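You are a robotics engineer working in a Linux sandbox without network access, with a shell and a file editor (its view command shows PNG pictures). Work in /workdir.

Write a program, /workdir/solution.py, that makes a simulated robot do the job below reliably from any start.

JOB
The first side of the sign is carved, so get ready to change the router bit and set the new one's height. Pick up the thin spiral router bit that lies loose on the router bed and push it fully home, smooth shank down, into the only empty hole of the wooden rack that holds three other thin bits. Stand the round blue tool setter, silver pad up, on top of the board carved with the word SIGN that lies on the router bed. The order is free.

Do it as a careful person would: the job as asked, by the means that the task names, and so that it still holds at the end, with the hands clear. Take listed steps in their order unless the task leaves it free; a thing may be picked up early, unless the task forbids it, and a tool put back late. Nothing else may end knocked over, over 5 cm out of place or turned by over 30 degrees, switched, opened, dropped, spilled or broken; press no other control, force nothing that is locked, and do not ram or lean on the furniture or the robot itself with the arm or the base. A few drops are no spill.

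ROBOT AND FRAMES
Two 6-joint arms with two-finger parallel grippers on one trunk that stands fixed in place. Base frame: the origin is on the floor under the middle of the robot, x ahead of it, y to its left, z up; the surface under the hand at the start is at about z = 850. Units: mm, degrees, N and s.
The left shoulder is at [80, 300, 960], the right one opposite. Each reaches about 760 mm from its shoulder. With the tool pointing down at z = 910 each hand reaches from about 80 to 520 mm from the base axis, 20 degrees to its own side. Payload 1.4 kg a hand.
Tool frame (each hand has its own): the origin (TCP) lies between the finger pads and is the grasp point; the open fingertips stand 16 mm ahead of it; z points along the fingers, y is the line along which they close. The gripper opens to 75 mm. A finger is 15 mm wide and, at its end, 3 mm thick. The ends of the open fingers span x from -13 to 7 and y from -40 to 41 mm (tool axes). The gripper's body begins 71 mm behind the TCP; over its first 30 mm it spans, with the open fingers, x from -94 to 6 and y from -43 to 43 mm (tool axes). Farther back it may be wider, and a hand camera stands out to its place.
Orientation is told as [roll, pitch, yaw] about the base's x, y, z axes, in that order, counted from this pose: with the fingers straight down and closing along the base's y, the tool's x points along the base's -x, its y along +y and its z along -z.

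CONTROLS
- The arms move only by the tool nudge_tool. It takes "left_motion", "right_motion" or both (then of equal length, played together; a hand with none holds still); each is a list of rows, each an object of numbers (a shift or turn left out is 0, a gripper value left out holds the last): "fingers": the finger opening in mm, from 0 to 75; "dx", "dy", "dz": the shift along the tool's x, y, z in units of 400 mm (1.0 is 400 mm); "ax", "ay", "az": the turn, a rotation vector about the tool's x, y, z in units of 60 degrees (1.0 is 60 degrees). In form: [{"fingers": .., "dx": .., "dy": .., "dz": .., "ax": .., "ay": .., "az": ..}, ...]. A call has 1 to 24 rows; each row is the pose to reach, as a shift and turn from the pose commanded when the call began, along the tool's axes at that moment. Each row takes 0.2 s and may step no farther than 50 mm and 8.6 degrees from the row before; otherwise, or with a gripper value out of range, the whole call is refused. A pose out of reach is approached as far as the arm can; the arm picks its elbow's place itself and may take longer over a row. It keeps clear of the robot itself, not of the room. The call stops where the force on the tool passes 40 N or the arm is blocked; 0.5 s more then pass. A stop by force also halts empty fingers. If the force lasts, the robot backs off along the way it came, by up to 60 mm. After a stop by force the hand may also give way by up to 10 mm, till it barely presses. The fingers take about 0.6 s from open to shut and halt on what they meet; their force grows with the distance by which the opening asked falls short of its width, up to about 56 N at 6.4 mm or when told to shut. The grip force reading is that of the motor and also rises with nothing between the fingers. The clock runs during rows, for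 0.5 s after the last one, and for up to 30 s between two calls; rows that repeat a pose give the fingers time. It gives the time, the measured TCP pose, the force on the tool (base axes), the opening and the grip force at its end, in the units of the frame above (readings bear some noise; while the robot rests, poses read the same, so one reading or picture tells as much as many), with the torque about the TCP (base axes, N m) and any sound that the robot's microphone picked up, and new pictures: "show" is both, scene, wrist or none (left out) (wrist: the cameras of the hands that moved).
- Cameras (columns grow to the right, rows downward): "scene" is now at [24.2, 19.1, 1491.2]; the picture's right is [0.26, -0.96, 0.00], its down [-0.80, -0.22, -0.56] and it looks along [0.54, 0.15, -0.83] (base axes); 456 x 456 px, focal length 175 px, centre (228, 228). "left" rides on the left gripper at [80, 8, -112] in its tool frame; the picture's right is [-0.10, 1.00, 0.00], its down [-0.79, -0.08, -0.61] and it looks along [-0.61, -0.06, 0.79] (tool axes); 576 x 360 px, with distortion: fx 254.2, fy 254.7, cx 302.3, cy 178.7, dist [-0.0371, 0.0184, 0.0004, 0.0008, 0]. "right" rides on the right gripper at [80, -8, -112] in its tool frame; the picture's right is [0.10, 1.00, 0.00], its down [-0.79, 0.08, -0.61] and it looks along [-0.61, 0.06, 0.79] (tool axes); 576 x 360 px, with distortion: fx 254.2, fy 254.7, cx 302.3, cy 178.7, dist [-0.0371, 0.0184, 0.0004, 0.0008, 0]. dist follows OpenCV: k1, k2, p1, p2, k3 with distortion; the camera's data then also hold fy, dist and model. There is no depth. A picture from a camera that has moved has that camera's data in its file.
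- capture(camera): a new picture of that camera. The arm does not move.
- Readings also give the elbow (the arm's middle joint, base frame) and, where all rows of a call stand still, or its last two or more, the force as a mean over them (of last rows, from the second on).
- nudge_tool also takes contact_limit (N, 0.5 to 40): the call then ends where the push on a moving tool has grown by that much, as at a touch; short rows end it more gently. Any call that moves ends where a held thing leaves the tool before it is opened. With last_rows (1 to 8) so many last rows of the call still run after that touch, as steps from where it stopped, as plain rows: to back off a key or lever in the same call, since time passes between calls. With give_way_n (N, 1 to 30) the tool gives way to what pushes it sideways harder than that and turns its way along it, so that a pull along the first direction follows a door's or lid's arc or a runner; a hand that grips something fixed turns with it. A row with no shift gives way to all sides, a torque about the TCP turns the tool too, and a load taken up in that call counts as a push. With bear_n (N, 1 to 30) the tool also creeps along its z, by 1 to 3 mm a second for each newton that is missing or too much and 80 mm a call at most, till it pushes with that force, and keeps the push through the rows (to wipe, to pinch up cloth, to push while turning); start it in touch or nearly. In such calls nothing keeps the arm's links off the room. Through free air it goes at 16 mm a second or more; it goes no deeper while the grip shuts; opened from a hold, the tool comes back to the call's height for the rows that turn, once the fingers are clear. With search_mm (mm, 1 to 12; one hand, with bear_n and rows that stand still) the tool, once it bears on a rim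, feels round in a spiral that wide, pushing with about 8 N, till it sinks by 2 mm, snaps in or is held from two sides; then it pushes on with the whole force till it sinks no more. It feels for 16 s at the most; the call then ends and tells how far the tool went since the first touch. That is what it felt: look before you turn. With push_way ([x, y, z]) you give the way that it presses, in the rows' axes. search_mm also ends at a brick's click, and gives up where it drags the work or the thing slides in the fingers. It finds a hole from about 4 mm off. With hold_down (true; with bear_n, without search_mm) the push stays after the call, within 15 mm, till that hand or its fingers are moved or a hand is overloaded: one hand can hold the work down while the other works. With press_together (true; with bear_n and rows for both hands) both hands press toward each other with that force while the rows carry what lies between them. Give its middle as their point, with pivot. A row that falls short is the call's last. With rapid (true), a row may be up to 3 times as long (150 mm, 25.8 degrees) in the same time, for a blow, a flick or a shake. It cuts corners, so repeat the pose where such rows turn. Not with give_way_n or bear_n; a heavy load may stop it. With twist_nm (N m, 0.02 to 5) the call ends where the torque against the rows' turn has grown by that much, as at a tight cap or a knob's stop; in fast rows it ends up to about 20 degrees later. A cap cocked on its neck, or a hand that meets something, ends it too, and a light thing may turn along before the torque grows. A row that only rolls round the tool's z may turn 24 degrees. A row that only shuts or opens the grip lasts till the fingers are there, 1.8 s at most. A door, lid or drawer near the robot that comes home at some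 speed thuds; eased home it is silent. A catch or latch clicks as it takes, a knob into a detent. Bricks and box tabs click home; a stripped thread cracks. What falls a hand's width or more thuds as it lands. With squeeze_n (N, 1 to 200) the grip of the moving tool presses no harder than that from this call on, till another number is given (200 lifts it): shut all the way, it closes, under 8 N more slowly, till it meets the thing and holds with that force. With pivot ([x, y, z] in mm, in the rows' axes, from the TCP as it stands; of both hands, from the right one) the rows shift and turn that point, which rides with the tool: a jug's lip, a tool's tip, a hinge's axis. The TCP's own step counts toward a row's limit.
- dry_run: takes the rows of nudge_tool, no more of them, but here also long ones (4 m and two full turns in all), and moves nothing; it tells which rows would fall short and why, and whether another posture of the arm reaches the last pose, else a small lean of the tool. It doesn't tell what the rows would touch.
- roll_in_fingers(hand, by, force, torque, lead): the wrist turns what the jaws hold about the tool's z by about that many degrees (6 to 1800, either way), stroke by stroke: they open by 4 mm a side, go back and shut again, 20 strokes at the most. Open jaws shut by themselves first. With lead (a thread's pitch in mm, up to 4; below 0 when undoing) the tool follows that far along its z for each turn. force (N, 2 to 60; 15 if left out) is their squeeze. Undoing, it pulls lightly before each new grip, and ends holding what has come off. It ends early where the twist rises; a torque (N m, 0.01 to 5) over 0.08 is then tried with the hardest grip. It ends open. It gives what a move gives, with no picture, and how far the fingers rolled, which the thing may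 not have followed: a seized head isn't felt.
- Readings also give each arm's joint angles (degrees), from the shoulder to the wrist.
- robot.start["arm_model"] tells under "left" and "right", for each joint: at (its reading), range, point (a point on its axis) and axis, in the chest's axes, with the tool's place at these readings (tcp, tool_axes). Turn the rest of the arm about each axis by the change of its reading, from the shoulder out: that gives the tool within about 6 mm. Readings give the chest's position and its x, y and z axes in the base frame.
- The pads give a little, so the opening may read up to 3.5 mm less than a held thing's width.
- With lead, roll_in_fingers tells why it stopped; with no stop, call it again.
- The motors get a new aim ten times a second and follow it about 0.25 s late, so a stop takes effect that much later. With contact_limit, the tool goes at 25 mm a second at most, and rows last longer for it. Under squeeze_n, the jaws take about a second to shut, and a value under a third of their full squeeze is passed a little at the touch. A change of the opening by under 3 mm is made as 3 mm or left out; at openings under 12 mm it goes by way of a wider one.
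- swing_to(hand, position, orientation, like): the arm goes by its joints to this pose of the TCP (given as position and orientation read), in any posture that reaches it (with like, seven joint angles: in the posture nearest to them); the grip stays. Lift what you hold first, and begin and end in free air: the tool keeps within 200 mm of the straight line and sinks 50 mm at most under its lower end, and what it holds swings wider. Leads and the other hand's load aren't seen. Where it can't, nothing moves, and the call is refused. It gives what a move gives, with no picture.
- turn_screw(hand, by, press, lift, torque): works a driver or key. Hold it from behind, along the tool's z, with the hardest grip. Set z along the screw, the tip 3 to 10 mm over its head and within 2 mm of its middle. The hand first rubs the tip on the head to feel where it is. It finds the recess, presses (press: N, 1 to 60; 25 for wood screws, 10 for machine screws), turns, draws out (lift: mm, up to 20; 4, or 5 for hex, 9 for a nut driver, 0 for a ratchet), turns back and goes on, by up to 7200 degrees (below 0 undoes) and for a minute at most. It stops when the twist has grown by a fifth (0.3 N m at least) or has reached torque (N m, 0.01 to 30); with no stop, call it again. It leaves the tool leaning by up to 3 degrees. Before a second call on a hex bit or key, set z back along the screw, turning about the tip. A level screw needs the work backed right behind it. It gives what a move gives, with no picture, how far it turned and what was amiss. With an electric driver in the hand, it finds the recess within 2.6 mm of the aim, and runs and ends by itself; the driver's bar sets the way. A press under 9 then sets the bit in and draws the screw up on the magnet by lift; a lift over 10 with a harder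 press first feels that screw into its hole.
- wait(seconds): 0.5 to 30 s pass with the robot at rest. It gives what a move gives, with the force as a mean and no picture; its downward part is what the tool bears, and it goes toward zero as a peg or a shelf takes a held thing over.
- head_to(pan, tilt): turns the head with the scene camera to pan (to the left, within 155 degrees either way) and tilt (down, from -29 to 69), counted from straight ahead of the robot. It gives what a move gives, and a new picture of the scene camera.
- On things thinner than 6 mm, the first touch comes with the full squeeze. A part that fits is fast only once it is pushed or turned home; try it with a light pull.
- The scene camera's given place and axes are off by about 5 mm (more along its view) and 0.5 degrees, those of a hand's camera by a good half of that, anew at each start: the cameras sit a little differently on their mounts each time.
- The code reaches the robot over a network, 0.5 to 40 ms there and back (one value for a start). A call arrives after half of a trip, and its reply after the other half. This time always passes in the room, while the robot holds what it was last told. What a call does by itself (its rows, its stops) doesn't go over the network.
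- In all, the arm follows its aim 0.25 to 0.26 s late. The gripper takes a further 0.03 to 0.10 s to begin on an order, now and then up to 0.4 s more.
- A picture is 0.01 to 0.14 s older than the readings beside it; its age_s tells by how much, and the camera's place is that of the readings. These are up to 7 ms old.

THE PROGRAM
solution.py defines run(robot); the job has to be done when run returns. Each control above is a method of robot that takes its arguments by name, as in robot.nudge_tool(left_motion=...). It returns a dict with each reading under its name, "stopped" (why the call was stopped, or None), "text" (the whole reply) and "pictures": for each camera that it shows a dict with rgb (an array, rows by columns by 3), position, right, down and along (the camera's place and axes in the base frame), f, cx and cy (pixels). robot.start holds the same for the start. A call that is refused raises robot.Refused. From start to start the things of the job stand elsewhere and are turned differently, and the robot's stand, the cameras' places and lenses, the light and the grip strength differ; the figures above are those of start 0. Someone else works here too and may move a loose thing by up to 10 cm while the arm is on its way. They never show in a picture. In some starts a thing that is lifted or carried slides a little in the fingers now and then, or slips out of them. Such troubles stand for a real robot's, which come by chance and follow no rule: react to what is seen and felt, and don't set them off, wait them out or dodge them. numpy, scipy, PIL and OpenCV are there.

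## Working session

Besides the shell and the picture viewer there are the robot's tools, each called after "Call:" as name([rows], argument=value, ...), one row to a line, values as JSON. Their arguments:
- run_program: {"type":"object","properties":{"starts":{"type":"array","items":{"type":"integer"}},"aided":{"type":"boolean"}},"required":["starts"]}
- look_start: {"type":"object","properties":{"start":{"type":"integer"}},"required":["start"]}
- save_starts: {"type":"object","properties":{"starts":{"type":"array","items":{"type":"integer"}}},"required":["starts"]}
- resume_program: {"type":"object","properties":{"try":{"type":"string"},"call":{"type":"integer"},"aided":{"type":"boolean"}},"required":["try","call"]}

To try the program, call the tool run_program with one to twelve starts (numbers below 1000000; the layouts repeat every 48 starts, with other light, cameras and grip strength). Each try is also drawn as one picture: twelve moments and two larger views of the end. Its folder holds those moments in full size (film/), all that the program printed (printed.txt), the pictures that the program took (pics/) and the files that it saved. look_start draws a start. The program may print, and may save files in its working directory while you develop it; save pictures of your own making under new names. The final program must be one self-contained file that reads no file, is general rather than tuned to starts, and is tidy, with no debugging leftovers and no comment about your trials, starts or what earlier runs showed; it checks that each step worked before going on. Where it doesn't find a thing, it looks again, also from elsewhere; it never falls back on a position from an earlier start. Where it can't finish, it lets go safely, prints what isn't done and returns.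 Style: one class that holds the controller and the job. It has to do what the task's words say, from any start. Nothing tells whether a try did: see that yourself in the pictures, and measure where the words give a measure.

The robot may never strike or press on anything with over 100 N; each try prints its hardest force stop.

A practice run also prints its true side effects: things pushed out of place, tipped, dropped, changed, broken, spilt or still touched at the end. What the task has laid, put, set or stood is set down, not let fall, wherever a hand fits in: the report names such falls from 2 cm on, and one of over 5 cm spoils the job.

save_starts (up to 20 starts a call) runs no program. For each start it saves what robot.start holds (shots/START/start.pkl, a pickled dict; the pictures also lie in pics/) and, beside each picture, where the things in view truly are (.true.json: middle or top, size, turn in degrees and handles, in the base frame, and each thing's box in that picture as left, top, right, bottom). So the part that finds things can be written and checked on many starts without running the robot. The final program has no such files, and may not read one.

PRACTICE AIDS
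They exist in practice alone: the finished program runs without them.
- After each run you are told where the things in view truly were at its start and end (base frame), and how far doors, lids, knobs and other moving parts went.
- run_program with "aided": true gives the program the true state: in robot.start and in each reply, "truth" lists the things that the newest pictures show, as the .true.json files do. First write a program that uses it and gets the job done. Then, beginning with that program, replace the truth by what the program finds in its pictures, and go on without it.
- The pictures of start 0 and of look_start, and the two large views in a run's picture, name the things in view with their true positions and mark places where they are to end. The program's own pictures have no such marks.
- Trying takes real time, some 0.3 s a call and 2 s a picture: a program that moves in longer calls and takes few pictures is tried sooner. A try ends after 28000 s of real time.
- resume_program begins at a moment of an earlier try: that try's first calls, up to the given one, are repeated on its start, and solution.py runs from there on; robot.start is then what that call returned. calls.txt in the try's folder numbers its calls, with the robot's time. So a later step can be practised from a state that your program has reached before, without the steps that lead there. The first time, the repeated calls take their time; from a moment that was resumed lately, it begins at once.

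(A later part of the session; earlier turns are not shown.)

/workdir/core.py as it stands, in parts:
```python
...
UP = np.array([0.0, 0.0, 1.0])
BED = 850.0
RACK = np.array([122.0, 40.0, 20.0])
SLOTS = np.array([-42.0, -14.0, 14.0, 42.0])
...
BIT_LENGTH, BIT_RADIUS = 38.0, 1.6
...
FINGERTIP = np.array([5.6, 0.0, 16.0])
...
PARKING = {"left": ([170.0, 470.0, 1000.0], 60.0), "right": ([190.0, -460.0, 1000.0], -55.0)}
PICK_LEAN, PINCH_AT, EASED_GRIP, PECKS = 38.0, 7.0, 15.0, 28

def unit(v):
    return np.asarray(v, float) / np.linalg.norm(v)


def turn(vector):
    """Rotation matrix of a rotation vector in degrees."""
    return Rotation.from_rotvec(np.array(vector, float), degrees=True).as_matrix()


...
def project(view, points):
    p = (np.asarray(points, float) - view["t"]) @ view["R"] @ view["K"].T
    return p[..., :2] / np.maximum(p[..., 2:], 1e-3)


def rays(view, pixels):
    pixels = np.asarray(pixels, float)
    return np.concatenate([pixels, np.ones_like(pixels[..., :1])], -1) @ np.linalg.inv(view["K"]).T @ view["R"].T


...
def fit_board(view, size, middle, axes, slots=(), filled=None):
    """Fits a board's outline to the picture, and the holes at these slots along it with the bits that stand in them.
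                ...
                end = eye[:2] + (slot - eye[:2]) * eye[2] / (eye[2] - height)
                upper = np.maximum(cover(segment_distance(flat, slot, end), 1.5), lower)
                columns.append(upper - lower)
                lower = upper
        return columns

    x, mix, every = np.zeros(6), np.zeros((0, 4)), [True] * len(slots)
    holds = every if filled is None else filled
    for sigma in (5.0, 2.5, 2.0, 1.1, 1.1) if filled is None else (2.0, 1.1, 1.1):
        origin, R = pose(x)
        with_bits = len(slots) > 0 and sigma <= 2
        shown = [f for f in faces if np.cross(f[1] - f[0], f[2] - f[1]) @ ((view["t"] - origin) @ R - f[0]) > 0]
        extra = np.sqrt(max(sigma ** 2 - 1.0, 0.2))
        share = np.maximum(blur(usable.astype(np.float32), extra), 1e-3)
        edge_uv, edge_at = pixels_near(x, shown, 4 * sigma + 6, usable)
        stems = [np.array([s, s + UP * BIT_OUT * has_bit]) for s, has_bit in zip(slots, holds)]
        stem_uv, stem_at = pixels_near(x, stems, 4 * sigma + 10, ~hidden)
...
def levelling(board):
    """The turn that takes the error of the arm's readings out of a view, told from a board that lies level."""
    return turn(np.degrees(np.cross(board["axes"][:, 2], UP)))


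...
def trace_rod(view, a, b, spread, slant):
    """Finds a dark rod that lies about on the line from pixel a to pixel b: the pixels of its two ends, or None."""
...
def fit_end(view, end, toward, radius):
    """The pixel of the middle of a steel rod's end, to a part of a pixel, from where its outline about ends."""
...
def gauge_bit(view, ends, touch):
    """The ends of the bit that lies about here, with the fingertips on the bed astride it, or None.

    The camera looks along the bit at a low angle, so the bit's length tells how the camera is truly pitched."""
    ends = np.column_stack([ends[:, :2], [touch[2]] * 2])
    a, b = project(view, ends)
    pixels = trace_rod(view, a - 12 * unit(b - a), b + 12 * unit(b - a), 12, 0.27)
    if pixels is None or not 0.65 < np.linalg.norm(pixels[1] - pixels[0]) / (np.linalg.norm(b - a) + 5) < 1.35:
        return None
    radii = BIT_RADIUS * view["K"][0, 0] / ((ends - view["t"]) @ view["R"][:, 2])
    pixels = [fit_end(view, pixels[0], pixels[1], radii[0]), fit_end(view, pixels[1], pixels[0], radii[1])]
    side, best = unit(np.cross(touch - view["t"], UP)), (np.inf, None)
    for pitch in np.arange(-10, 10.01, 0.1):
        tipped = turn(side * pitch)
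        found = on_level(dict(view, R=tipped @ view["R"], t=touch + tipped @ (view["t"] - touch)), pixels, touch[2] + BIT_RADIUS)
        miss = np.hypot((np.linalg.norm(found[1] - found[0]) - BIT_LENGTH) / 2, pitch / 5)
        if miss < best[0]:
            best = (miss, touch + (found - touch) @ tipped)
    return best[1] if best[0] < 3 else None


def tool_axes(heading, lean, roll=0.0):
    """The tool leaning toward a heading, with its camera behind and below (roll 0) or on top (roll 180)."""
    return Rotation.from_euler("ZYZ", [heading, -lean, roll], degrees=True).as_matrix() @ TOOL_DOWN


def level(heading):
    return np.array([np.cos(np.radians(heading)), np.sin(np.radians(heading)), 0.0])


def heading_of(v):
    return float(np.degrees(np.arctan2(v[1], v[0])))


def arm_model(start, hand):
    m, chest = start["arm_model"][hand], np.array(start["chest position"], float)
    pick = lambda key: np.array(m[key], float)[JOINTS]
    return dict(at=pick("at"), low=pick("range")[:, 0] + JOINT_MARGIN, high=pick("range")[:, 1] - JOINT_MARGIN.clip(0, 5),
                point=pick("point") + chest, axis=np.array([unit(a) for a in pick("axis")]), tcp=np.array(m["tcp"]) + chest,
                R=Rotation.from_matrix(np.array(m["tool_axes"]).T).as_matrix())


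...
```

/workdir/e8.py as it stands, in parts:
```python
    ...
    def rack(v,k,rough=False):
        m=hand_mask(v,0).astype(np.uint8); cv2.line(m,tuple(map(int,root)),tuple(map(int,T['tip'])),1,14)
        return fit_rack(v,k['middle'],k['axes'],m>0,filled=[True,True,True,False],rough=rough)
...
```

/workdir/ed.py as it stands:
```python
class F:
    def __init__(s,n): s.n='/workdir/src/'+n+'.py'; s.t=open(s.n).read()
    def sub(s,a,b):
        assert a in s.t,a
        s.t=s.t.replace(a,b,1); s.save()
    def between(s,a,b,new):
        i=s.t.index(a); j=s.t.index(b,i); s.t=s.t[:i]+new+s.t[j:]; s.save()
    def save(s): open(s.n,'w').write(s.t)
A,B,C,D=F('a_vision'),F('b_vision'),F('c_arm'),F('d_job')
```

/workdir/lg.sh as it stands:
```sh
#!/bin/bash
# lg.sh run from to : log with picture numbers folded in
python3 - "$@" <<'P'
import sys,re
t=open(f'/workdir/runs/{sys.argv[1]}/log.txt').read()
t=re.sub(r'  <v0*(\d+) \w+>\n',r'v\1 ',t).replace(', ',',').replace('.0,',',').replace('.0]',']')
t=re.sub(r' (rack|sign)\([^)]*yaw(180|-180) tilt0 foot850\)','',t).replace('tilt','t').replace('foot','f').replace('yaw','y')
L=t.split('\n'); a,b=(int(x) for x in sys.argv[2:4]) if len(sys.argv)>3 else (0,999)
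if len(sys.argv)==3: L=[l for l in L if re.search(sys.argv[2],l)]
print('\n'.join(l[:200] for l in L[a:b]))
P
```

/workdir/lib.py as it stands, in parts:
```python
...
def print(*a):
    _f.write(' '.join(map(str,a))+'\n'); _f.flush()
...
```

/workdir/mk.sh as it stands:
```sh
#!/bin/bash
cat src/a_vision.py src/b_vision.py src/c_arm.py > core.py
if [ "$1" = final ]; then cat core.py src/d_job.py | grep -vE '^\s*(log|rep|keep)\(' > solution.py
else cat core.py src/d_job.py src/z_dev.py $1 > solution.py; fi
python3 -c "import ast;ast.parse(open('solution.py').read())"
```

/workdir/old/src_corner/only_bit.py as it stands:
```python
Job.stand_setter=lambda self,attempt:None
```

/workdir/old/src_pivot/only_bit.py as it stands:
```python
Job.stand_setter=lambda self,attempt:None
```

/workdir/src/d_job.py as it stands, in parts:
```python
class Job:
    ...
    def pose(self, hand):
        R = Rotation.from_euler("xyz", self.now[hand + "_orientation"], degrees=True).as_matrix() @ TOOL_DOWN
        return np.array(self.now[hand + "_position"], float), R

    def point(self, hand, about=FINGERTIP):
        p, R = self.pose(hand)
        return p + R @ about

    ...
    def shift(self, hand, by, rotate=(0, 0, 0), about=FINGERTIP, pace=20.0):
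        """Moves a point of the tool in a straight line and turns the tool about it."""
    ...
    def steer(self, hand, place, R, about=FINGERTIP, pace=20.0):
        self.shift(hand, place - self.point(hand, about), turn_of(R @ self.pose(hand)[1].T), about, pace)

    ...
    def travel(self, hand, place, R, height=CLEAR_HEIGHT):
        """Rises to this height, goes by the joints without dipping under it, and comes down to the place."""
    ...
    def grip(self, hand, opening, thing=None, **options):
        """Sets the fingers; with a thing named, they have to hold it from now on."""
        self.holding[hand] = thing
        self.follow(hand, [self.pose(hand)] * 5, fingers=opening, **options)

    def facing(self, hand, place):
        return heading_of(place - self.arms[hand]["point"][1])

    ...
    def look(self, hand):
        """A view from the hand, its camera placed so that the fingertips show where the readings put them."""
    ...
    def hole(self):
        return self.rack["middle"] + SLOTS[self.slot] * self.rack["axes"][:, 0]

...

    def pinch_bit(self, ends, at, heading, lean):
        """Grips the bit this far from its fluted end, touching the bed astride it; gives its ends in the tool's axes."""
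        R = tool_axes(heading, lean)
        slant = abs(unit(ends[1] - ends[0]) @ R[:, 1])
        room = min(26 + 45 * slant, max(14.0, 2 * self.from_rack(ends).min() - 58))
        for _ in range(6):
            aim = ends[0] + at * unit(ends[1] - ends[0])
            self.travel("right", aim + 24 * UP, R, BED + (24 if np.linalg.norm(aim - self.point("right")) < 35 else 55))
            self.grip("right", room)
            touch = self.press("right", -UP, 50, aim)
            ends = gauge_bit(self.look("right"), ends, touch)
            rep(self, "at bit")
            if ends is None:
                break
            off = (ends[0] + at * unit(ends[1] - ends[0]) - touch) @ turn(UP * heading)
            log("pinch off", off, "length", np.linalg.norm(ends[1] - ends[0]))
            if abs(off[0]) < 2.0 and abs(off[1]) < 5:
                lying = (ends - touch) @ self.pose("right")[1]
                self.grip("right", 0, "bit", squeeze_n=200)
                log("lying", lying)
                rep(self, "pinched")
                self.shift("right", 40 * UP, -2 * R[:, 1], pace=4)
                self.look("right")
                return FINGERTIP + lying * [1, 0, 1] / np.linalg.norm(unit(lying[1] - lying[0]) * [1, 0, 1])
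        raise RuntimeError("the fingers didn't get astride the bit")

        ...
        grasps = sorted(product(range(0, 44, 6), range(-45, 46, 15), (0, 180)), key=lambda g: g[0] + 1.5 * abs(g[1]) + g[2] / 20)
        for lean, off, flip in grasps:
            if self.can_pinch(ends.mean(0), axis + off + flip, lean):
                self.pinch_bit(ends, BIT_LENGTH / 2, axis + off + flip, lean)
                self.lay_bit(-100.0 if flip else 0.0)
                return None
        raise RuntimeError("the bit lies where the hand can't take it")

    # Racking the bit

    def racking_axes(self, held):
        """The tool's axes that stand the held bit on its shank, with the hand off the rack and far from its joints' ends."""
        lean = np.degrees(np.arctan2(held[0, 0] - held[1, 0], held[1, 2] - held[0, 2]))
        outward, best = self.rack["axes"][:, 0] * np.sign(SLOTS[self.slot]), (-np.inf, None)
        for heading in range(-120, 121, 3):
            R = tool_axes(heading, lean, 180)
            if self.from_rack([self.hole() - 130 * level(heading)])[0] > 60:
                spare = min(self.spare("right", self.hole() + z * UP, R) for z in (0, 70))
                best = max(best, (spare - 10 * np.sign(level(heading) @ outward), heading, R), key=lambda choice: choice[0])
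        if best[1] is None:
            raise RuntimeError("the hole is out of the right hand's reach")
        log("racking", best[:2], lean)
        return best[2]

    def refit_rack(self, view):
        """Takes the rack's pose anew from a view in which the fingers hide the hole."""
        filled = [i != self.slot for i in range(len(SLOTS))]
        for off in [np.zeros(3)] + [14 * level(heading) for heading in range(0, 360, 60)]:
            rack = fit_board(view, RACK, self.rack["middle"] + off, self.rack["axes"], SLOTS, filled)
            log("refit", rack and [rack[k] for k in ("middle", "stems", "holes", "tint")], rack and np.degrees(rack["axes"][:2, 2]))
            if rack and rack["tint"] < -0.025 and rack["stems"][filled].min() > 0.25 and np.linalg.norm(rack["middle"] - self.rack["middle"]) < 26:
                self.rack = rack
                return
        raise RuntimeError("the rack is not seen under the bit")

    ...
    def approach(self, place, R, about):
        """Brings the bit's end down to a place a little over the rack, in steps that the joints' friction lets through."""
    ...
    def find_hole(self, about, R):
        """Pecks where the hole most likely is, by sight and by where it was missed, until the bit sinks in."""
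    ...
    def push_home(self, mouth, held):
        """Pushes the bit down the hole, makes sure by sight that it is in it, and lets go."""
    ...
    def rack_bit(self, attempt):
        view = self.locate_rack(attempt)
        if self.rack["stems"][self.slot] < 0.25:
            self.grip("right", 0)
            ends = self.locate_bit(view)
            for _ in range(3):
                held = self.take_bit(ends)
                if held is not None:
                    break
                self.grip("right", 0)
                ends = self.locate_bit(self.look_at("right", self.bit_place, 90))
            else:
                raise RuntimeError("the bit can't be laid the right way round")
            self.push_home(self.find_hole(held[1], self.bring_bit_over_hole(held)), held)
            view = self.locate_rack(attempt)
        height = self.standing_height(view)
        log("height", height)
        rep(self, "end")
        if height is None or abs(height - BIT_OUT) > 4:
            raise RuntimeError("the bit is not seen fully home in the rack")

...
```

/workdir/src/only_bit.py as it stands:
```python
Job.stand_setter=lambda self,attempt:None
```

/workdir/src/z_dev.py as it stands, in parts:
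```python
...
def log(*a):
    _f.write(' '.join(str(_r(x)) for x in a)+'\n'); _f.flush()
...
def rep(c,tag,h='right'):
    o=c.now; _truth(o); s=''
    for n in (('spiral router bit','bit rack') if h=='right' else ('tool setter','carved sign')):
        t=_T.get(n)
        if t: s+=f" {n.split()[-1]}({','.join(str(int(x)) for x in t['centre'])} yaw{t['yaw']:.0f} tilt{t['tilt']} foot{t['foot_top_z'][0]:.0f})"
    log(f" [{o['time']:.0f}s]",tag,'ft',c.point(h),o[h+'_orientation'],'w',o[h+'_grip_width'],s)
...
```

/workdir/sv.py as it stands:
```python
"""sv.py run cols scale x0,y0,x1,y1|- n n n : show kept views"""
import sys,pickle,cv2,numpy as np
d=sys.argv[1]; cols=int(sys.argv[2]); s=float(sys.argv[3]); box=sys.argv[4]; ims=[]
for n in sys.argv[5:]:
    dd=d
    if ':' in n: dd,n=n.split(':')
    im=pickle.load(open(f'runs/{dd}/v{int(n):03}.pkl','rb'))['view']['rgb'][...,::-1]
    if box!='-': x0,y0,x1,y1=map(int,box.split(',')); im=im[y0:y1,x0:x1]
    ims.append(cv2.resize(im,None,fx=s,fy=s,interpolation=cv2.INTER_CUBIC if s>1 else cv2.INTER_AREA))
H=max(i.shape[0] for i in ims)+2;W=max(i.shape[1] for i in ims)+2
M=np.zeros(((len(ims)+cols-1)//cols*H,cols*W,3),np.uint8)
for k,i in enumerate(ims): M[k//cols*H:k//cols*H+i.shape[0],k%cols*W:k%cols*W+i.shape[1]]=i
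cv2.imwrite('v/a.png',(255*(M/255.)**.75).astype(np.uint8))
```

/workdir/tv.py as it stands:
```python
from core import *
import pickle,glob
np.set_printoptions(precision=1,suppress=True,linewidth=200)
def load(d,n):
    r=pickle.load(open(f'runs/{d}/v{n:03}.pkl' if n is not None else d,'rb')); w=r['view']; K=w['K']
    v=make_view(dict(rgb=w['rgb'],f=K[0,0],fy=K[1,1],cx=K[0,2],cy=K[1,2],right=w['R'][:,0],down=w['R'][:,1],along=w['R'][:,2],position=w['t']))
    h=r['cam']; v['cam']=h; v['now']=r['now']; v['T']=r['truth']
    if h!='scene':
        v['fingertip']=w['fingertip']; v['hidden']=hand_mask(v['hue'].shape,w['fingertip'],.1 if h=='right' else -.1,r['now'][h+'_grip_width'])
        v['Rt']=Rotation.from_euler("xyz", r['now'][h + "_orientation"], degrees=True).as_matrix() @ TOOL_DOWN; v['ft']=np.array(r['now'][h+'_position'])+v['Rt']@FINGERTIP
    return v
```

```bash
cd /workdir && ls runs | tail -5 && ./lg.sh 032_start6 0 80 | cut -c1-220
```

```text
030_start43
030_start6
031_start12
031_start6
032_start6
v1 rack places [[478.9,-306.9,870],[649.1,-113.2,870],[739,-304.6,870]]
range 0.971 150.002
v2 rack [[488.1,-315.2,869.9],[0.51,0.61,0.67,-0.03],[0.84,0.77,0.79,0.75],-0.045]
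search None [[490.4,-171.5,851.6]]
v3 close look [[462.5,-164.6,851.6,501.1,-167.3,851.6]]
flutes 1.335
   press 3.0 [2.9,0.5,1.6,2.3,4,2.9,3.3,0.9,0.3,0.2]
v4  [37s] at bit ft [469.7,-164.7,861.8] [0.9,-39.4,-4.7] w 25.7  bit(430,-96,851 y55 t90 f849)
TROUBLE the fingers didn't get astride the bit
 [37s] trouble ft [469.7,-164.7,861.8] [0.9,-39.4,-4.7] w 25.7  bit(430,-96,851 y55 t90 f849)
rack places [[488.1,-315.2,869.9]]
range 0.942 150.035
v5 rack [[492,-316.2,871.6],[0.41,0.61,0.7,-0.03],[0.8,0.73,0.76,0.74],-0.044]
search None [[462.8,-78.6,851.6]]
v6 close look [[427.5,-62.3,851.6,457.3,-87.4,851.6],[607.8,-138,851.6,615.1,-96.5,851.6]]
flutes 1.252
   press 3.0 [2.5,0.5,1.4,3.1,0.6,3.3,2.7,2.2,2.3,0.1,0.4,0.3]
v7  [66s] at bit ft [433.3,-67.1,855.7] [1.8,-39.1,-41.3] w 25.9  bit(430,-96,851 y55 t90 f849)
TROUBLE the fingers didn't get astride the bit
 [66s] trouble ft [433.3,-67.1,855.7] [1.8,-39.1,-41.3] w 25.9  bit(430,-96,851 y55 t90 f849)
rack places [[492,-316.2,871.6]]
range 0.966 149.715
v8 rack [[494.6,-316.6,872.3],[0.49,0.64,0.68,-0.06],[0.8,0.78,0.76,0.82],-0.046]
search None []
v9 search [442.4,-74.9,851.6] [[434.3,-73.4,851.6]]
v10 close look [[422.7,-63.7,851.6,452.2,-88.5,851.6],[601.1,-138.5,851.6,608.7,-97.8,851.6]]
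flutes 0.606
v11 close look [[446.5,-90.4,851.6,417.3,-65.8,851.6],[592.4,-139.6,851.6,599.8,-99.4,851.6]]
flutes 1.381
   press 3.0 [2.2,2.5,3.2,2.8,3.2,2,2.4,3.9,2.9,2.3,0.1,0.2,0.3]
v12  [101s] at bit ft [423.5,-70.7,855.2] [2.1,-39.2,-41.2] w 25.7  bit(430,-96,851 y55 t90 f849)
pinch off [-9.14,-6.75,2.44] length 37.576
   press 3.0 [0.3,-0.1,5.4,2.8,2.4,2.9,0.8,3,1.1,2.6,4,0.7,1.8,0.4,0.1,0.1,0.4]
v13  [121s] at bit ft [412.8,-70.3,854.9] [2.1,-38.8,-41.1] w 25.7  bit(430,-96,851 y55 t90 f849)
pinch off [3.88,-0.63,1.28] length 37.782
   press 3.0 [2.3,4.3,2.4,1.3,3.5,1.4,3.2,1.9,3,3,0.8,0.3,0.1]
v14  [136s] at bit ft [415.4,-73,855] [1.4,-37.8,-41] w 25.7  bit(430,-96,851 y55 t90 f849)
pinch off [-0.58,0.4,1.65] length 37.778
lying [[4.6,0.29,-6.4],[-23.19,1.05,19.18]]
 [138s] pinched ft [418.8,-69.9,854.2] [2.7,-37.9,-41.8] w 1.4  bit(433,-93,852 y53 t90 f849)
v15 v16 rack [[474.8,-314.7,869],[-0.08,-0.07,-0.04,-0.06],[0.04,0.03,0,0.01],-0.026]
 [144s] d0 ft [457.5,-267.7,907.7] [0.1,-38.3,-4.5] w 1.4  bit(470,-271,896 y91 t95 f892)
v17 refit [[481.1,-317.2,877.4],[0.6,0.71,0.73,-0.02],[0.73,0.79,0.81,0.77],-0.036] [-3.2,-4.77]
deep off [13.67,1.72,6.58] [-0.42,-6.98,1.85]
 [147s] d1 ft [471.8,-268.6,886.6] [0.4,-38.6,-4.8] w 1.4  bit(484,-272,875 y91 t95 f871)
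v18 refit [[480.4,-317.3,880.7],[0.36,0.65,0.65,-1.03],[0.32,0.57,0.66,0.05],-0.029] [-2.69,-5.33]
deep off [6.83,0.63,0.72] [0.02,0.69,0.16]
 [149s] d1 ft [464,-269.9,884.7] [0.4,-45.8,-2.8] w 1.4  bit(477,-273,873 y88 t86 f869)
v19 refit [[480.1,-317.3,880.8],[0.39,0.64,0.63,-1.14],[0.33,0.57,0.7,-1.7],-0.031] [-2.96,-5.37]
deep off [-0.53,0.13,-0.22]
 [153s] d2 ft [456.1,-270.5,883.8] [0.1,-44.9,-2.2] w 1.4  bit(469,-274,872 y89 t87 f869)
v20  [155s] d3 ft [456.1,-270.2,883.8] [0.3,-44.9,-2.4] w 12.4  bit(470,-274,871 y90 t90 f869)
v21 refit [[479,-318.1,880.8],[0.34,0.6,0.63,1.6],[0.26,0.45,0.59,3.39],-0.029] [-2.29,-5.53]
deep off [1.73,1.07,-4.09]
 [158s] d4 ft [457,-270.5,880.3] [0.3,-44.8,-2.4] w 12.4  bit(470,-274,871 y90 t90 f869)
v22  [160s] d5 ft [457.4,-270.5,880.5] [0.3,-44.9,-2.4] w 1.4  bit(470,-273,872 y90 t90 f869)
v23  [163s] d6 ft [455.6,-271.2,911.3] [0.1,-44,-2.3] w 1.4  bit(468,-273,902 y91 t91 f899)
racking [32.563,-63] 47.372
 [170s] over rack ft [462.3,-240.8,955.6] [0.4,47.3,117.3] w 1.4  bit(471,-238,946 y-130 t173 f927)
v24 rack [[470.8,-305.8,866.8],[0.42,0.63,0.73,0.09],[0.7,0.5,0.24,-0.19],-0.044]
racking [32.563,-63] 47.372
 [173s] over rack ft [443.9,-261.1,954.9] [-0.1,47.4,117.1] w 1.4  bit(452,-257,944 y-130 t173 f925)
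v25 rack [[471.4,-309.6,871.5],[0.49,0.68,0.76,0.75],[0.76,0.57,0.35,0],-0.042]
v26 refit [[474.1,-315.6,862],[0.44,0.6,0.6,-0],[0.77,0.75,0.62,-0],-0.044] [-6.5,-4.4]
t [4.06,-5.77,0.02]
 [175s] square ft [472.3,-274.5,943.1] [-1.2,47.4,116.1] w 1.4  bit(479,-269,932 y-130 t174 f913)
v27 refit [[473.1,-317.1,862.8],[0.47,0.59,0.67,0],[0.78,0.75,0.72,0],-0.043] [-6.46,-4.55]
t [1.34,-0.1,0.14]
 [177s] square ft [478.8,-281.9,916.2] [-10.5,46.9,109.1] w 1.4  bit(486,-277,903 y-130 t180 f884)
before [179,[482,-275],[-10.6,45.9,109]]
   press 1.5 [0.4,0.1,-0,0.1,-0,0.4,1.3,1.3,1.3,0.9,1.8,1.6,2,1.4,1.2,1.9,0.5,0.2,0.2,0.3]
first [178,[483,-272],[-13.5,46,106.9]]
k 0.0 [177,[484,-272],[-14.7,45.5,106.4]] 0.4,0.5,2.3 0.2,0.4,2.0 0.2,0.5,0.9 0.5,0.5,0.8 0.5,0.7,0.8 1,0.8,0.6
k 0.0 [177,[483,-272],[-14.2,45.4,106.7]] -0.3,0.5,2.9 0.1,0.2,2.0 0.4,-0.4,0.7 -0,-0.1,0.5 0.5,-0.2,0.5 0.5,0.3,0.4
k 0.0 [178,[483,-272],[-13.7,45.5,106.8]] -0.4,-0.5,2.1 -0.2,-0.2,0.8 -0.2,-0.1,0.7 -0.6,0,0.5 0.2,0.2,0.5
k 0.0 [177,[483,-271],[-14.1,45.4,106.9]] -0.3,0.5,2.9 -0.5,0.9,2.7 -0.4,0.1,1.3 0.1,0.4,1.3 0.1,0.4,1.1 0.7,0.6,0.9
k 0.0 [177,[483,-271],[-13.9,45.1,106.9]] -0.2,-0.1,2.9 0.1,-0.5,1.6 -0.4,-0.4,0.9 0,0.1,0.9 -0.1,0.2,0.7 0.1,0.3,0.6
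k 0.0 [178,[483,-272],[-13.7,45.3,106.6]] -0,-0.4,2.1 -0,-0.4,2.0 0.1,-0.1,0.8 1,-0.4,0.6 -0,0.4,0.7 0.2,0.4,0.6
k 0.0 [177,[484,-271],[-14,45.2,106.7]] -0.1,0.6,2.8 -0.2,-0.3,1.7 -0.4,-0.2,0.8 0,-0.3,0.8 -0,-0.2,0.6 0.5,1.3,0.9
k 0.0 [178,[483,-272],[-14,45.5,106.8]] -0.6,0.4,1.8 0.1,0.2,1.3 0.3,0.5,0.8 0.4,0.7,0.8 0.5,0.7,0.7 0.1,1,0.6
```

```bash
cd /workdir && python3 sv.py 032_start6 3 2 170,110,450,270 15 16 17 19 20 21 22 23 7
```

```text
(no output)
```

View /workdir/v/a.png

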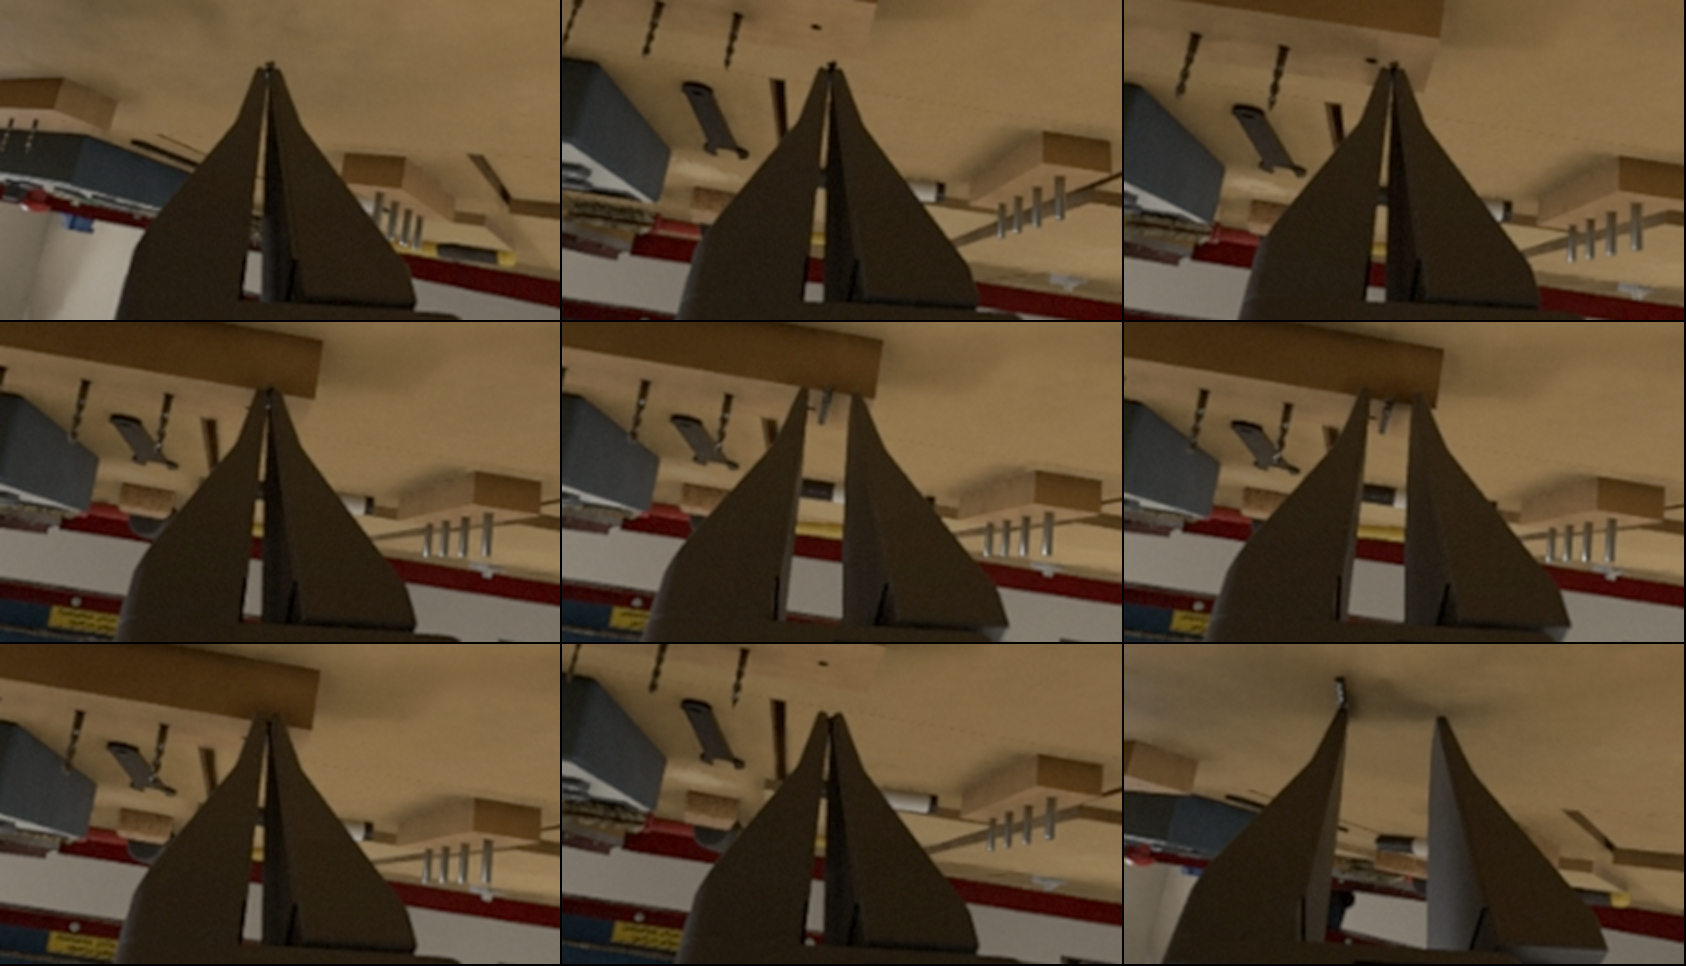

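```bash
cd /workdir && cat > e9.py <<'E'
from ed import *
A.sub("for sigma in (5.0, 2.5, 2.0, 1.1, 1.1) if filled is None else (2.0, 1.1, 1.1):","for sigma in (5.0, 2.5, 2.0, 1.1, 1.1):")
A.sub("PICK_LEAN, PINCH_AT, EASED_GRIP, PECKS = 38.0, 7.0, 15.0, 28","PICK_LEAN, PINCH_AT, OVERHANG, EASED_GRIP, PECKS = 38.0, 7.0, 12.5, 15.0, 40")
B.sub("b + 12 * unit(b - a), 12, 0.27)","b + 12 * unit(b - a), 22, 0.27)")
B.t+='''

def find_resting_bit(view, edge, across, up):
    """The ends of the bit that lies across a board from this point of its top's edge, told from its far end, or None."""
    edge = edge + BIT_RADIUS * up
    a, b = project(view, [edge + 3 * across, edge + BIT_LENGTH * across])
    pixels = trace_rod(view, a, b, 8, 0.27)
    if pixels is None:
        return None
    radius = BIT_RADIUS * view["K"][0, 0] / ((edge + 25 * across - view["t"]) @ view["R"][:, 2])
    sight = rays(view, fit_end(view, pixels[1], pixels[1] + a - b, radius))
    end = view["t"] + sight * ((edge - view["t"]) @ up) / (sight @ up)
    return np.array([end - BIT_LENGTH * across, end]) if 18 < (end - edge) @ across < 34 else None
'''
B.save()
C.sub('''def arm_model(''','''def lean_of(held):
    """The lean of the tool at which a rod with these ends, in the tool's axes, lies level."""
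    return float(np.degrees(np.arctan2(held[1, 2] - held[0, 2], held[0, 0] - held[1, 0])))


def arm_model(''')
D.sub("room = min(26 + 45 * slant,","room = min(38 + 35 * slant,")
D.between('''                lying = (ends - touch) @ self.pose("right")[1]''','''        raise RuntimeError("the fingers didn't get astride''','''                return self.lift_bit(ends)
''')
D.sub('''    def pinch_bit(''','''    def lift_bit(self, ends):
        """Shuts the fingers on the bit that lies between them and lifts it; gives its ends in the tool's axes."""
        R = self.pose("right")[1]
        lying = (ends - self.point("right")) @ R
        self.grip("right", 0, "bit", squeeze_n=200)
        log("lying", lying)
        rep(self, "pinched")
        self.shift("right", 40 * UP, -2 * R[:, 1], pace=4)
        return FINGERTIP + lying * [1, 0, 1] / np.linalg.norm(unit(lying[1] - lying[0]) * [1, 0, 1])

    def pinch_bit(''')
D.sub('''    # Racking the bit

''','''    def ledge(self):
        """A point of the rack's near top edge beside the empty hole, the way across the rack from it, and the way up."""
        along, across, up = self.rack["axes"].T
        across = across * np.sign(across @ level(self.facing("right", self.hole())))
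        return self.hole() + 8 * np.sign(SLOTS[self.slot]) * along - RACK[1] / 2 * across, across, up

    def rest_bit(self, held):
        """Lays the bit across the rack's top with its flutes out over the edge; gives the tool's axes for that."""
        for height in (40, 16, 2, 2, 2, 2):
            edge, across, up = self.ledge()
            R = levelling(self.rack).T @ tool_axes(heading_of(across), PICK_LEAN + 2)
            place = edge - OVERHANG * across + height * up
            if height > 30:
                self.travel("right", place - 15 * across, R, BED + 55)
            elif height > 10:
                self.steer("right", place, R, held[0], pace=6)
            else:
                self.approach(place, R, held[0])
            self.refit_rack(self.look("right"))
            edge, across, up = self.ledge()
            off = np.array([across, np.cross(up, across), up]) @ (self.point("right", held[0]) - edge)
            log("rest off", off)
            rep(self, "resting")
            if abs(off[0] + OVERHANG) < 2.5 and abs(off[1]) < 3.5 and off[2] < 4.6:
                self.grip("right", 20)
                return R
        raise RuntimeError("the bit didn't get onto the rack's edge")

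    def regrip_bit(self, R):
        """Takes the flutes, which stand out over the rack's edge, deep between the fingers, where they can't turn."""
        for attempt in range(4):
            edge, across, up = self.ledge()
            place = edge - 6 * across - 4 * up
            if attempt:
                self.shift("right", 14 * UP, pace=5)
                self.approach(place + 5 * up, R, FINGERTIP)
            for _ in range(10):
                off = place - self.point("right")
                if off[2] > -0.8:
                    break
                self.shift("right", np.r_[0.5 * off[:2], -1.5], pace=1.5)
            view = self.look("right")
            self.refit_rack(view)
            ends = find_resting_bit(view, *self.ledge())
            rep(self, "dipped")
            if ends is None:
                break
            edge, across, up = self.ledge()
            tail = ends[0] - self.point("right")
            log("overhang", (edge - ends[0]) @ across, "tail", tail @ across, tail @ np.cross(up, across), tail @ up)
            if -9 < tail @ across < -2 and 3.5 < tail @ up < 9:
                return self.lift_bit(ends)
        raise RuntimeError("the fingers didn't get round the flutes")

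    # Racking the bit

''')
D.sub('''        lean = np.degrees(np.arctan2(held[0, 0] - held[1, 0], held[1, 2] - held[0, 2]))
''','''        lean = 90 - lean_of(held)
''')
D.sub('''        for off in [np.zeros(3)] + [14 * level(heading) for heading in range(0, 360, 60)]:''','''        for off in [np.zeros(3)] + [view["R"] @ level(heading) * 12 for heading in range(0, 360, 60)]:''')
D.sub('''            self.push_home(self.find_hole(''','''            held = self.regrip_bit(self.rest_bit(held))
            self.push_home(self.find_hole(''')
E
python3 e9.py && ./mk.sh src/only_bit.py && cat > t30.py <<'E'
from tv import *
for n in (20,21):
    v=load('032_start6',n); T=v['T']
    print({k:(T[k]['centre'],T[k]['yaw']) for k in('bit rack','spiral router bit')})
    r=fit_board(v,RACK,np.array([480,-317.3,880.8]),turn(UP*90),SLOTS,[1,1,1,0])
    r=fit_board(v,RACK,r['middle'],r['axes'],SLOTS,[1,1,1,0])
    al,ac,up=r['axes'].T; ac=-ac
    edge=r['middle']+50*al-20*ac
    e=find_resting_bit(v,edge,ac,up); print(r['middle'],np.degrees(up[:2]),e, None if e is None else ((edge-e[0])@ac,(e[0]-v['ft'])@ac,(e[0]-v['ft'])@up))
E
python3 t30.py
```

```text
{'bit rack': ([480.0, -320.0, 860.0], -180.0), 'spiral router bit': ([470.0, -274.0, 871.0], 90.0)}
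[ 479.7 -317.6  880.9] [-2.6 -5.5] [[ 448.8 -270.6  885.6]
 [ 486.7 -271.9  887.2]] (np.float64(12.290223111788604), np.float64(-7.271312759984678), np.float64(2.1484761565358212))
{'bit rack': ([480.0, -320.0, 860.0], 180.0), 'spiral router bit': ([470.0, -274.0, 871.0], 90.0)}
[ 479.  -318.1  880.8] [-2.2 -5.5] [[ 448.5 -271.2  885.8]
 [ 486.4 -272.3  887.2]] (np.float64(11.67257230486192), np.float64(-8.28101568306315), np.float64(5.880296235893736))
```

Call:
run_program(starts=[6,12,34,3], aided=true)

```text
start 6: the program ran to its end; ended at 376 s after 360 calls; force stops 0; side effects: none; picture: runs/033_start6/film.png
truly, at the start (base frame, mm): front bit rack hole top [480.0, -278.0, 854.0], turned 180.0 degrees; tool setter middle [528.0, 107.0, 858.0], turned -98.0 degrees; carved sign middle [463.0, 277.0, 856.0], turned 170.0 degrees; engraving router bit middle [480.0, -306.0, 873.0], turned 180.0 degrees; bit rack middle [480.0, -320.0, 860.0], turned 180.0 degrees; ball-nose router bit middle [480.0, -334.0, 873.0], turned 180.0 degrees; tool setter pad middle [528.0, 107.0, 868.0], slid to -0.0 (shut 0.0, open 3.0); forward jog key middle [620.0, -453.0, 903.0], slid to -0.0 (shut 0.0, open 3.0); left jog key middle [645.0, -426.0, 903.0], slid to -0.0 (shut 0.0, open 3.0); locating pin middle [610.0, -125.0, 876.0], turned -90.0 degrees; collet spanner middle [673.0, -348.0, 852.0], turned 0.0 degrees; hold-down clamp middle [661.0, 171.0, 860.0], turned 91.0 degrees; down jog key middle [616.0, -508.0, 903.0], slid to -0.0 (shut 0.0, open 3.0); locating pin middle [640.0, -125.0, 876.0], turned -90.0 degrees; right jog key middle [645.0, -480.0, 903.0], slid to -0.0 (shut 0.0, open 3.0); back jog key middle [670.0, -453.0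, 903.0], slid to -0.0 (shut 0.0, open 3.0)
truly, at the end (base frame, mm): spiral router bit middle [473.0, -270.0, 871.0], turned -91.0 degrees; front bit rack hole top [480.0, -278.0, 854.0], turned -180.0 degrees; tool setter middle [528.0, 107.0, 858.0], turned -98.0 degrees; carved sign middle [463.0, 277.0, 856.0], turned 170.0 degrees; fine router bit middle [480.0, -362.0, 873.0], turned -180.0 degrees; ball-nose router bit middle [480.0, -334.0, 873.0], turned -180.0 degrees; bit rack middle [480.0, -320.0, 860.0], turned -180.0 degrees; engraving router bit middle [480.0, -306.0, 873.0], turned -180.0 degrees; down jog key middle [616.0, -508.0, 903.0], slid to -0.0 (shut 0.0, open 3.0); forward jog key middle [620.0, -453.0, 903.0], slid to -0.0 (shut 0.0, open 3.0)
truly, parts that move: tool setter pad slides from 0 (shut) to 3 (open) mm: -0 at the start, -0 to -0 on the way, -0 at the end; forward jog key slides from 0 (shut) to 3 (open) mm: -0 at the start, -0 to -0 on the way, -0 at the end; left jog key slides from 0 (shut) to 3 (open) mm: -0 at the start, -0 to -0 on the way, -0 at the end; down jog key slides from 0 (shut) to 3 (open) mm: -0 at the start, -0 to -0 on the way, -0 at the end; right jog key slides from 0 (shut) to 3 (open) mm: -0 at the start, -0 to -0 on the way, -0 at the end; back jog key slides from 0 (shut) to 3 (open) mm: -0 at the start, -0 to -0 on the way, -0 at the end; up jog key slides from 0 (shut) to 3 (open) mm: -0 at the start, -0 to -0 on the way, -0 at the end; program dial turns from 0 (shut) to 180 (open) degrees: 180 at the start, 180 to 180 on the way, 180 at the end
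Not done: the spiral bit is not home in the rack (the loose bit is not to be seen).

start 12: the program ran to its end; ended at 515 s after 435 calls; force stops 0; side effects: none; picture: runs/033_start12/film.png
truly, at the start (base frame, mm): spiral router bit middle [469.0, -180.0, 852.0], turned 90.0 degrees; front bit rack hole top [480.0, -278.0, 854.0], turned 180.0 degrees; tool setter middle [511.0, 64.0, 858.0], turned 144.0 degrees; carved sign middle [559.0, 324.0, 856.0], turned -91.0 degrees; engraving router bit middle [480.0, -306.0, 873.0], turned 180.0 degrees; bit rack middle [480.0, -320.0, 860.0], turned 180.0 degrees; ball-nose router bit middle [480.0, -334.0, 873.0], turned 180.0 degrees; tool setter pad middle [511.0, 64.0, 868.0], slid to -0.0 (shut 0.0, open 3.0); forward jog key middle [620.0, -453.0, 903.0], slid to -0.0 (shut 0.0, open 3.0); locating pin middle [610.0, -125.0, 876.0], turned -90.0 degrees; collet spanner middle [673.0, -348.0, 852.0], turned 0.0 degrees; wing nut middle [659.0, 171.0, 876.0], turned -90.0 degrees; hold-down clamp middle [661.0, 171.0, 860.0], turned 91.0 degrees; locating pin middle [640.0, -125.0, 876.0], turned -90.0 degrees; down jog key middle [616.0, -508.0, 903.0], slid to -0.0 (shut 0.0, open 3.0); right jog key middle [645.0, -480.0, 903.0], slid to -0.0 (shut 0.0, open 3.0)
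truly, at the end (base frame, mm): front bit rack hole top [480.0, -278.0, 854.0], turned 180.0 degrees; tool setter middle [511.0, 64.0, 858.0], turned 144.0 degrees; carved sign middle [559.0, 324.0, 856.0], turned -91.0 degrees; fine router bit middle [480.0, -362.0, 873.0], turned 180.0 degrees; ball-nose router bit middle [480.0, -334.0, 873.0], turned 180.0 degrees; bit rack middle [480.0, -320.0, 860.0], turned 180.0 degrees; engraving router bit middle [480.0, -306.0, 873.0], turned 180.0 degrees; down jog key middle [616.0, -508.0, 903.0], slid to -0.0 (shut 0.0, open 3.0); forward jog key middle [620.0, -453.0, 903.0], slid to -0.0 (shut 0.0, open 3.0)
truly, parts that move: tool setter pad slides from 0 (shut) to 3 (open) mm: -0 at the start, -0 to -0 on the way, -0 at the end; forward jog key slides from 0 (shut) to 3 (open) mm: -0 at the start, -0 to -0 on the way, -0 at the end; down jog key slides from 0 (shut) to 3 (open) mm: -0 at the start, -0 to -0 on the way, -0 at the end; right jog key slides from 0 (shut) to 3 (open) mm: -0 at the start, -0 to -0 on the way, -0 at the end; back jog key slides from 0 (shut) to 3 (open) mm: -0 at the start, -0 to -0 on the way, -0 at the end; home key slides from 0 (shut) to 3 (open) mm: -0 at the start, -0 to -0 on the way, -0 at the end; up jog key slides from 0 (shut) to 3 (open) mm: -0 at the start, -0 to -0 on the way, -0 at the end; left jog key slides from 0 (shut) to 3 (open) mm: -0 at the start, -0 to -0 on the way, -0 at the end
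Not done: the spiral bit is not home in the rack (the loose bit is not to be seen).

start 34: the program ran to its end; ended at 418 s after 402 calls; force stops 0; side effects: none; picture: runs/033_start34/film.png
truly, at the start (base frame, mm): spiral router bit middle [619.0, -130.0, 852.0], turned 90.0 degrees; front bit rack hole top [630.0, -228.0, 854.0], turned 180.0 degrees; tool setter middle [512.0, 120.0, 858.0], turned 145.0 degrees; carved sign middle [589.0, 368.0, 856.0], turned 57.0 degrees; tool setter pad middle [512.0, 120.0, 868.0], slid to -0.0 (shut 0.0, open 3.0); bit rack middle [630.0, -270.0, 860.0], turned 180.0 degrees; hold-down clamp middle [811.0, 221.0, 860.0], turned 91.0 degrees; collet spanner middle [823.0, -298.0, 852.0], turned 0.0 degrees; program dial middle [785.0, -515.0, 909.0], turned to 180.0 degrees (shut 0.0, open 180.0)
truly, at the end (base frame, mm): spiral router bit middle [580.0, -217.0, 851.0], turned -64.0 degrees; front bit rack hole top [615.0, -221.0, 854.0], turned 159.0 degrees; tool setter middle [512.0, 120.0, 858.0], turned 145.0 degrees; carved sign middle [589.0, 368.0, 856.0], turned 57.0 degrees
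truly, parts that move: tool setter pad slides from 0 (shut) to 3 (open) mm: -0 at the start, -0 to -0 on the way, -0 at the end; program dial turns from 0 (shut) to 180 (open) degrees: 180 at the start, 180 to 180 on the way, 180 at the end; power switch turns from 0 (shut) to 90 (open) degrees: 0 at the start, 0 to 0 on the way, 0 at the end; emergency stop button slides from 0 (shut) to 8 (open) mm: 0 at the start, 0 to 0 on the way, 0 at the end; forward jog key slides from 0 (shut) to 3 (open) mm: -0 at the start, -0 to -0 on the way, -0 at the end; down jog key slides from 0 (shut) to 3 (open) mm: -0 at the start, -0 to -0 on the way, -0 at the end; right jog key slides from 0 (shut) to 3 (open) mm: -0 at the start, -0 to -0 on the way, -0 at the end; up jog key slides from 0 (shut) to 3 (open) mm: -0 at the start, -0 to -0 on the way, -0 at the end
Not done: the spiral bit is not home in the rack (the fingers didn't get astride the bit).

start 3: the program ran to its end; ended at 526 s after 461 calls; force stops 1, the hardest at 44 N; side effects: none; picture: runs/033_start3/film.png
truly, at the start (base frame, mm): spiral router bit middle [419.0, -180.0, 852.0], turned 90.0 degrees; front bit rack hole top [430.0, -278.0, 854.0], turned 180.0 degrees; tool setter middle [409.0, 127.0, 858.0], turned 33.0 degrees; carved sign middle [485.0, 397.0, 856.0], turned 77.0 degrees; engraving router bit middle [430.0, -306.0, 873.0], turned 180.0 degrees; bit rack middle [430.0, -320.0, 860.0], turned 180.0 degrees; ball-nose router bit middle [430.0, -334.0, 873.0], turned 180.0 degrees; tool setter pad middle [409.0, 127.0, 868.0], slid to -0.0 (shut 0.0, open 3.0); forward jog key middle [570.0, -453.0, 903.0], slid to -0.0 (shut 0.0, open 3.0); collet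 spanner middle [623.0, -348.0, 852.0], turned 0.0 degrees; locating pin middle [560.0, -125.0, 876.0], turned -90.0 degrees; hold-down clamp middle [611.0, 171.0, 860.0], turned 91.0 degrees; locating pin middle [590.0, -125.0, 876.0], turned -90.0 degrees; down jog key middle [566.0, -508.0, 903.0], slid to -0.0 (shut 0.0, open 3.0); right jog key middle [595.0, -480.0, 903.0], slid to -0.0 (shut 0.0, open 3.0); back jog key middle [620.0, -453.0, 903.0], slid to -0.0 (shut 0.0, open 3.0)
truly, at the end (base frame, mm): front bit rack hole top [431.0, -278.0, 854.0], turned 180.0 degrees; tool setter middle [409.0, 127.0, 858.0], turned 33.0 degrees; carved sign middle [485.0, 397.0, 856.0], turned 77.0 degrees; fine router bit middle [430.0, -362.0, 873.0], turned 180.0 degrees; ball-nose router bit middle [431.0, -334.0, 873.0], turned 180.0 degrees; bit rack middle [431.0, -320.0, 860.0], turned 180.0 degrees; engraving router bit middle [431.0, -306.0, 873.0], turned 180.0 degrees; down jog key middle [566.0, -508.0, 903.0], slid to -0.0 (shut 0.0, open 3.0); forward jog key middle [570.0, -453.0, 903.0], slid to -0.0 (shut 0.0, open 3.0); program dial middle [585.0, -565.0, 909.0], turned to 180.0 degrees (shut 0.0, open 180.0); right jog key middle [595.0, -480.0, 903.0], slid to -0.0 (shut 0.0, open 3.0); left jog key middle [595.0, -426.0, 903.0], slid to -0.0 (shut 0.0, open 3.0); tool setter pad middle [409.0, 127.0, 868.0], slid to -0.0 (shut 0.0, open 3.0); back jog key middle [620.0, -453.0, 903.0], slid to -0.0 (shut 0.0, open 3.0); power switch middle [585.0, -655.0, 909.0], turned to 0.0 degrees (shut 0.0, open 90.0); up jog key middle [622.0, -508.0, 903.0], slid to -0.0 (shut 0.0, open 3.0)
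truly, parts that move: tool setter pad slides from 0 (shut) to 3 (open) mm: -0 at the start, -0 to -0 on the way, -0 at the end; forward jog key slides from 0 (shut) to 3 (open) mm: -0 at the start, -0 to -0 on the way, -0 at the end; down jog key slides from 0 (shut) to 3 (open) mm: -0 at the start, -0 to -0 on the way, -0 at the end; right jog key slides from 0 (shut) to 3 (open) mm: -0 at the start, -0 to -0 on the way, -0 at the end; back jog key slides from 0 (shut) to 3 (open) mm: -0 at the start, -0 to -0 on the way, -0 at the end; program dial turns from 0 (shut) to 180 (open) degrees: 180 at the start, 180 to 180 on the way, 180 at the end; up jog key slides from 0 (shut) to 3 (open) mm: -0 at the start, -0 to -0 on the way, -0 at the end; power switch turns from 0 (shut) to 90 (open) degrees: 0 at the start, 0 to 0 on the way, 0 at the end
Not done: the spiral bit is not home in the rack (the loose bit is not to be seen).
```

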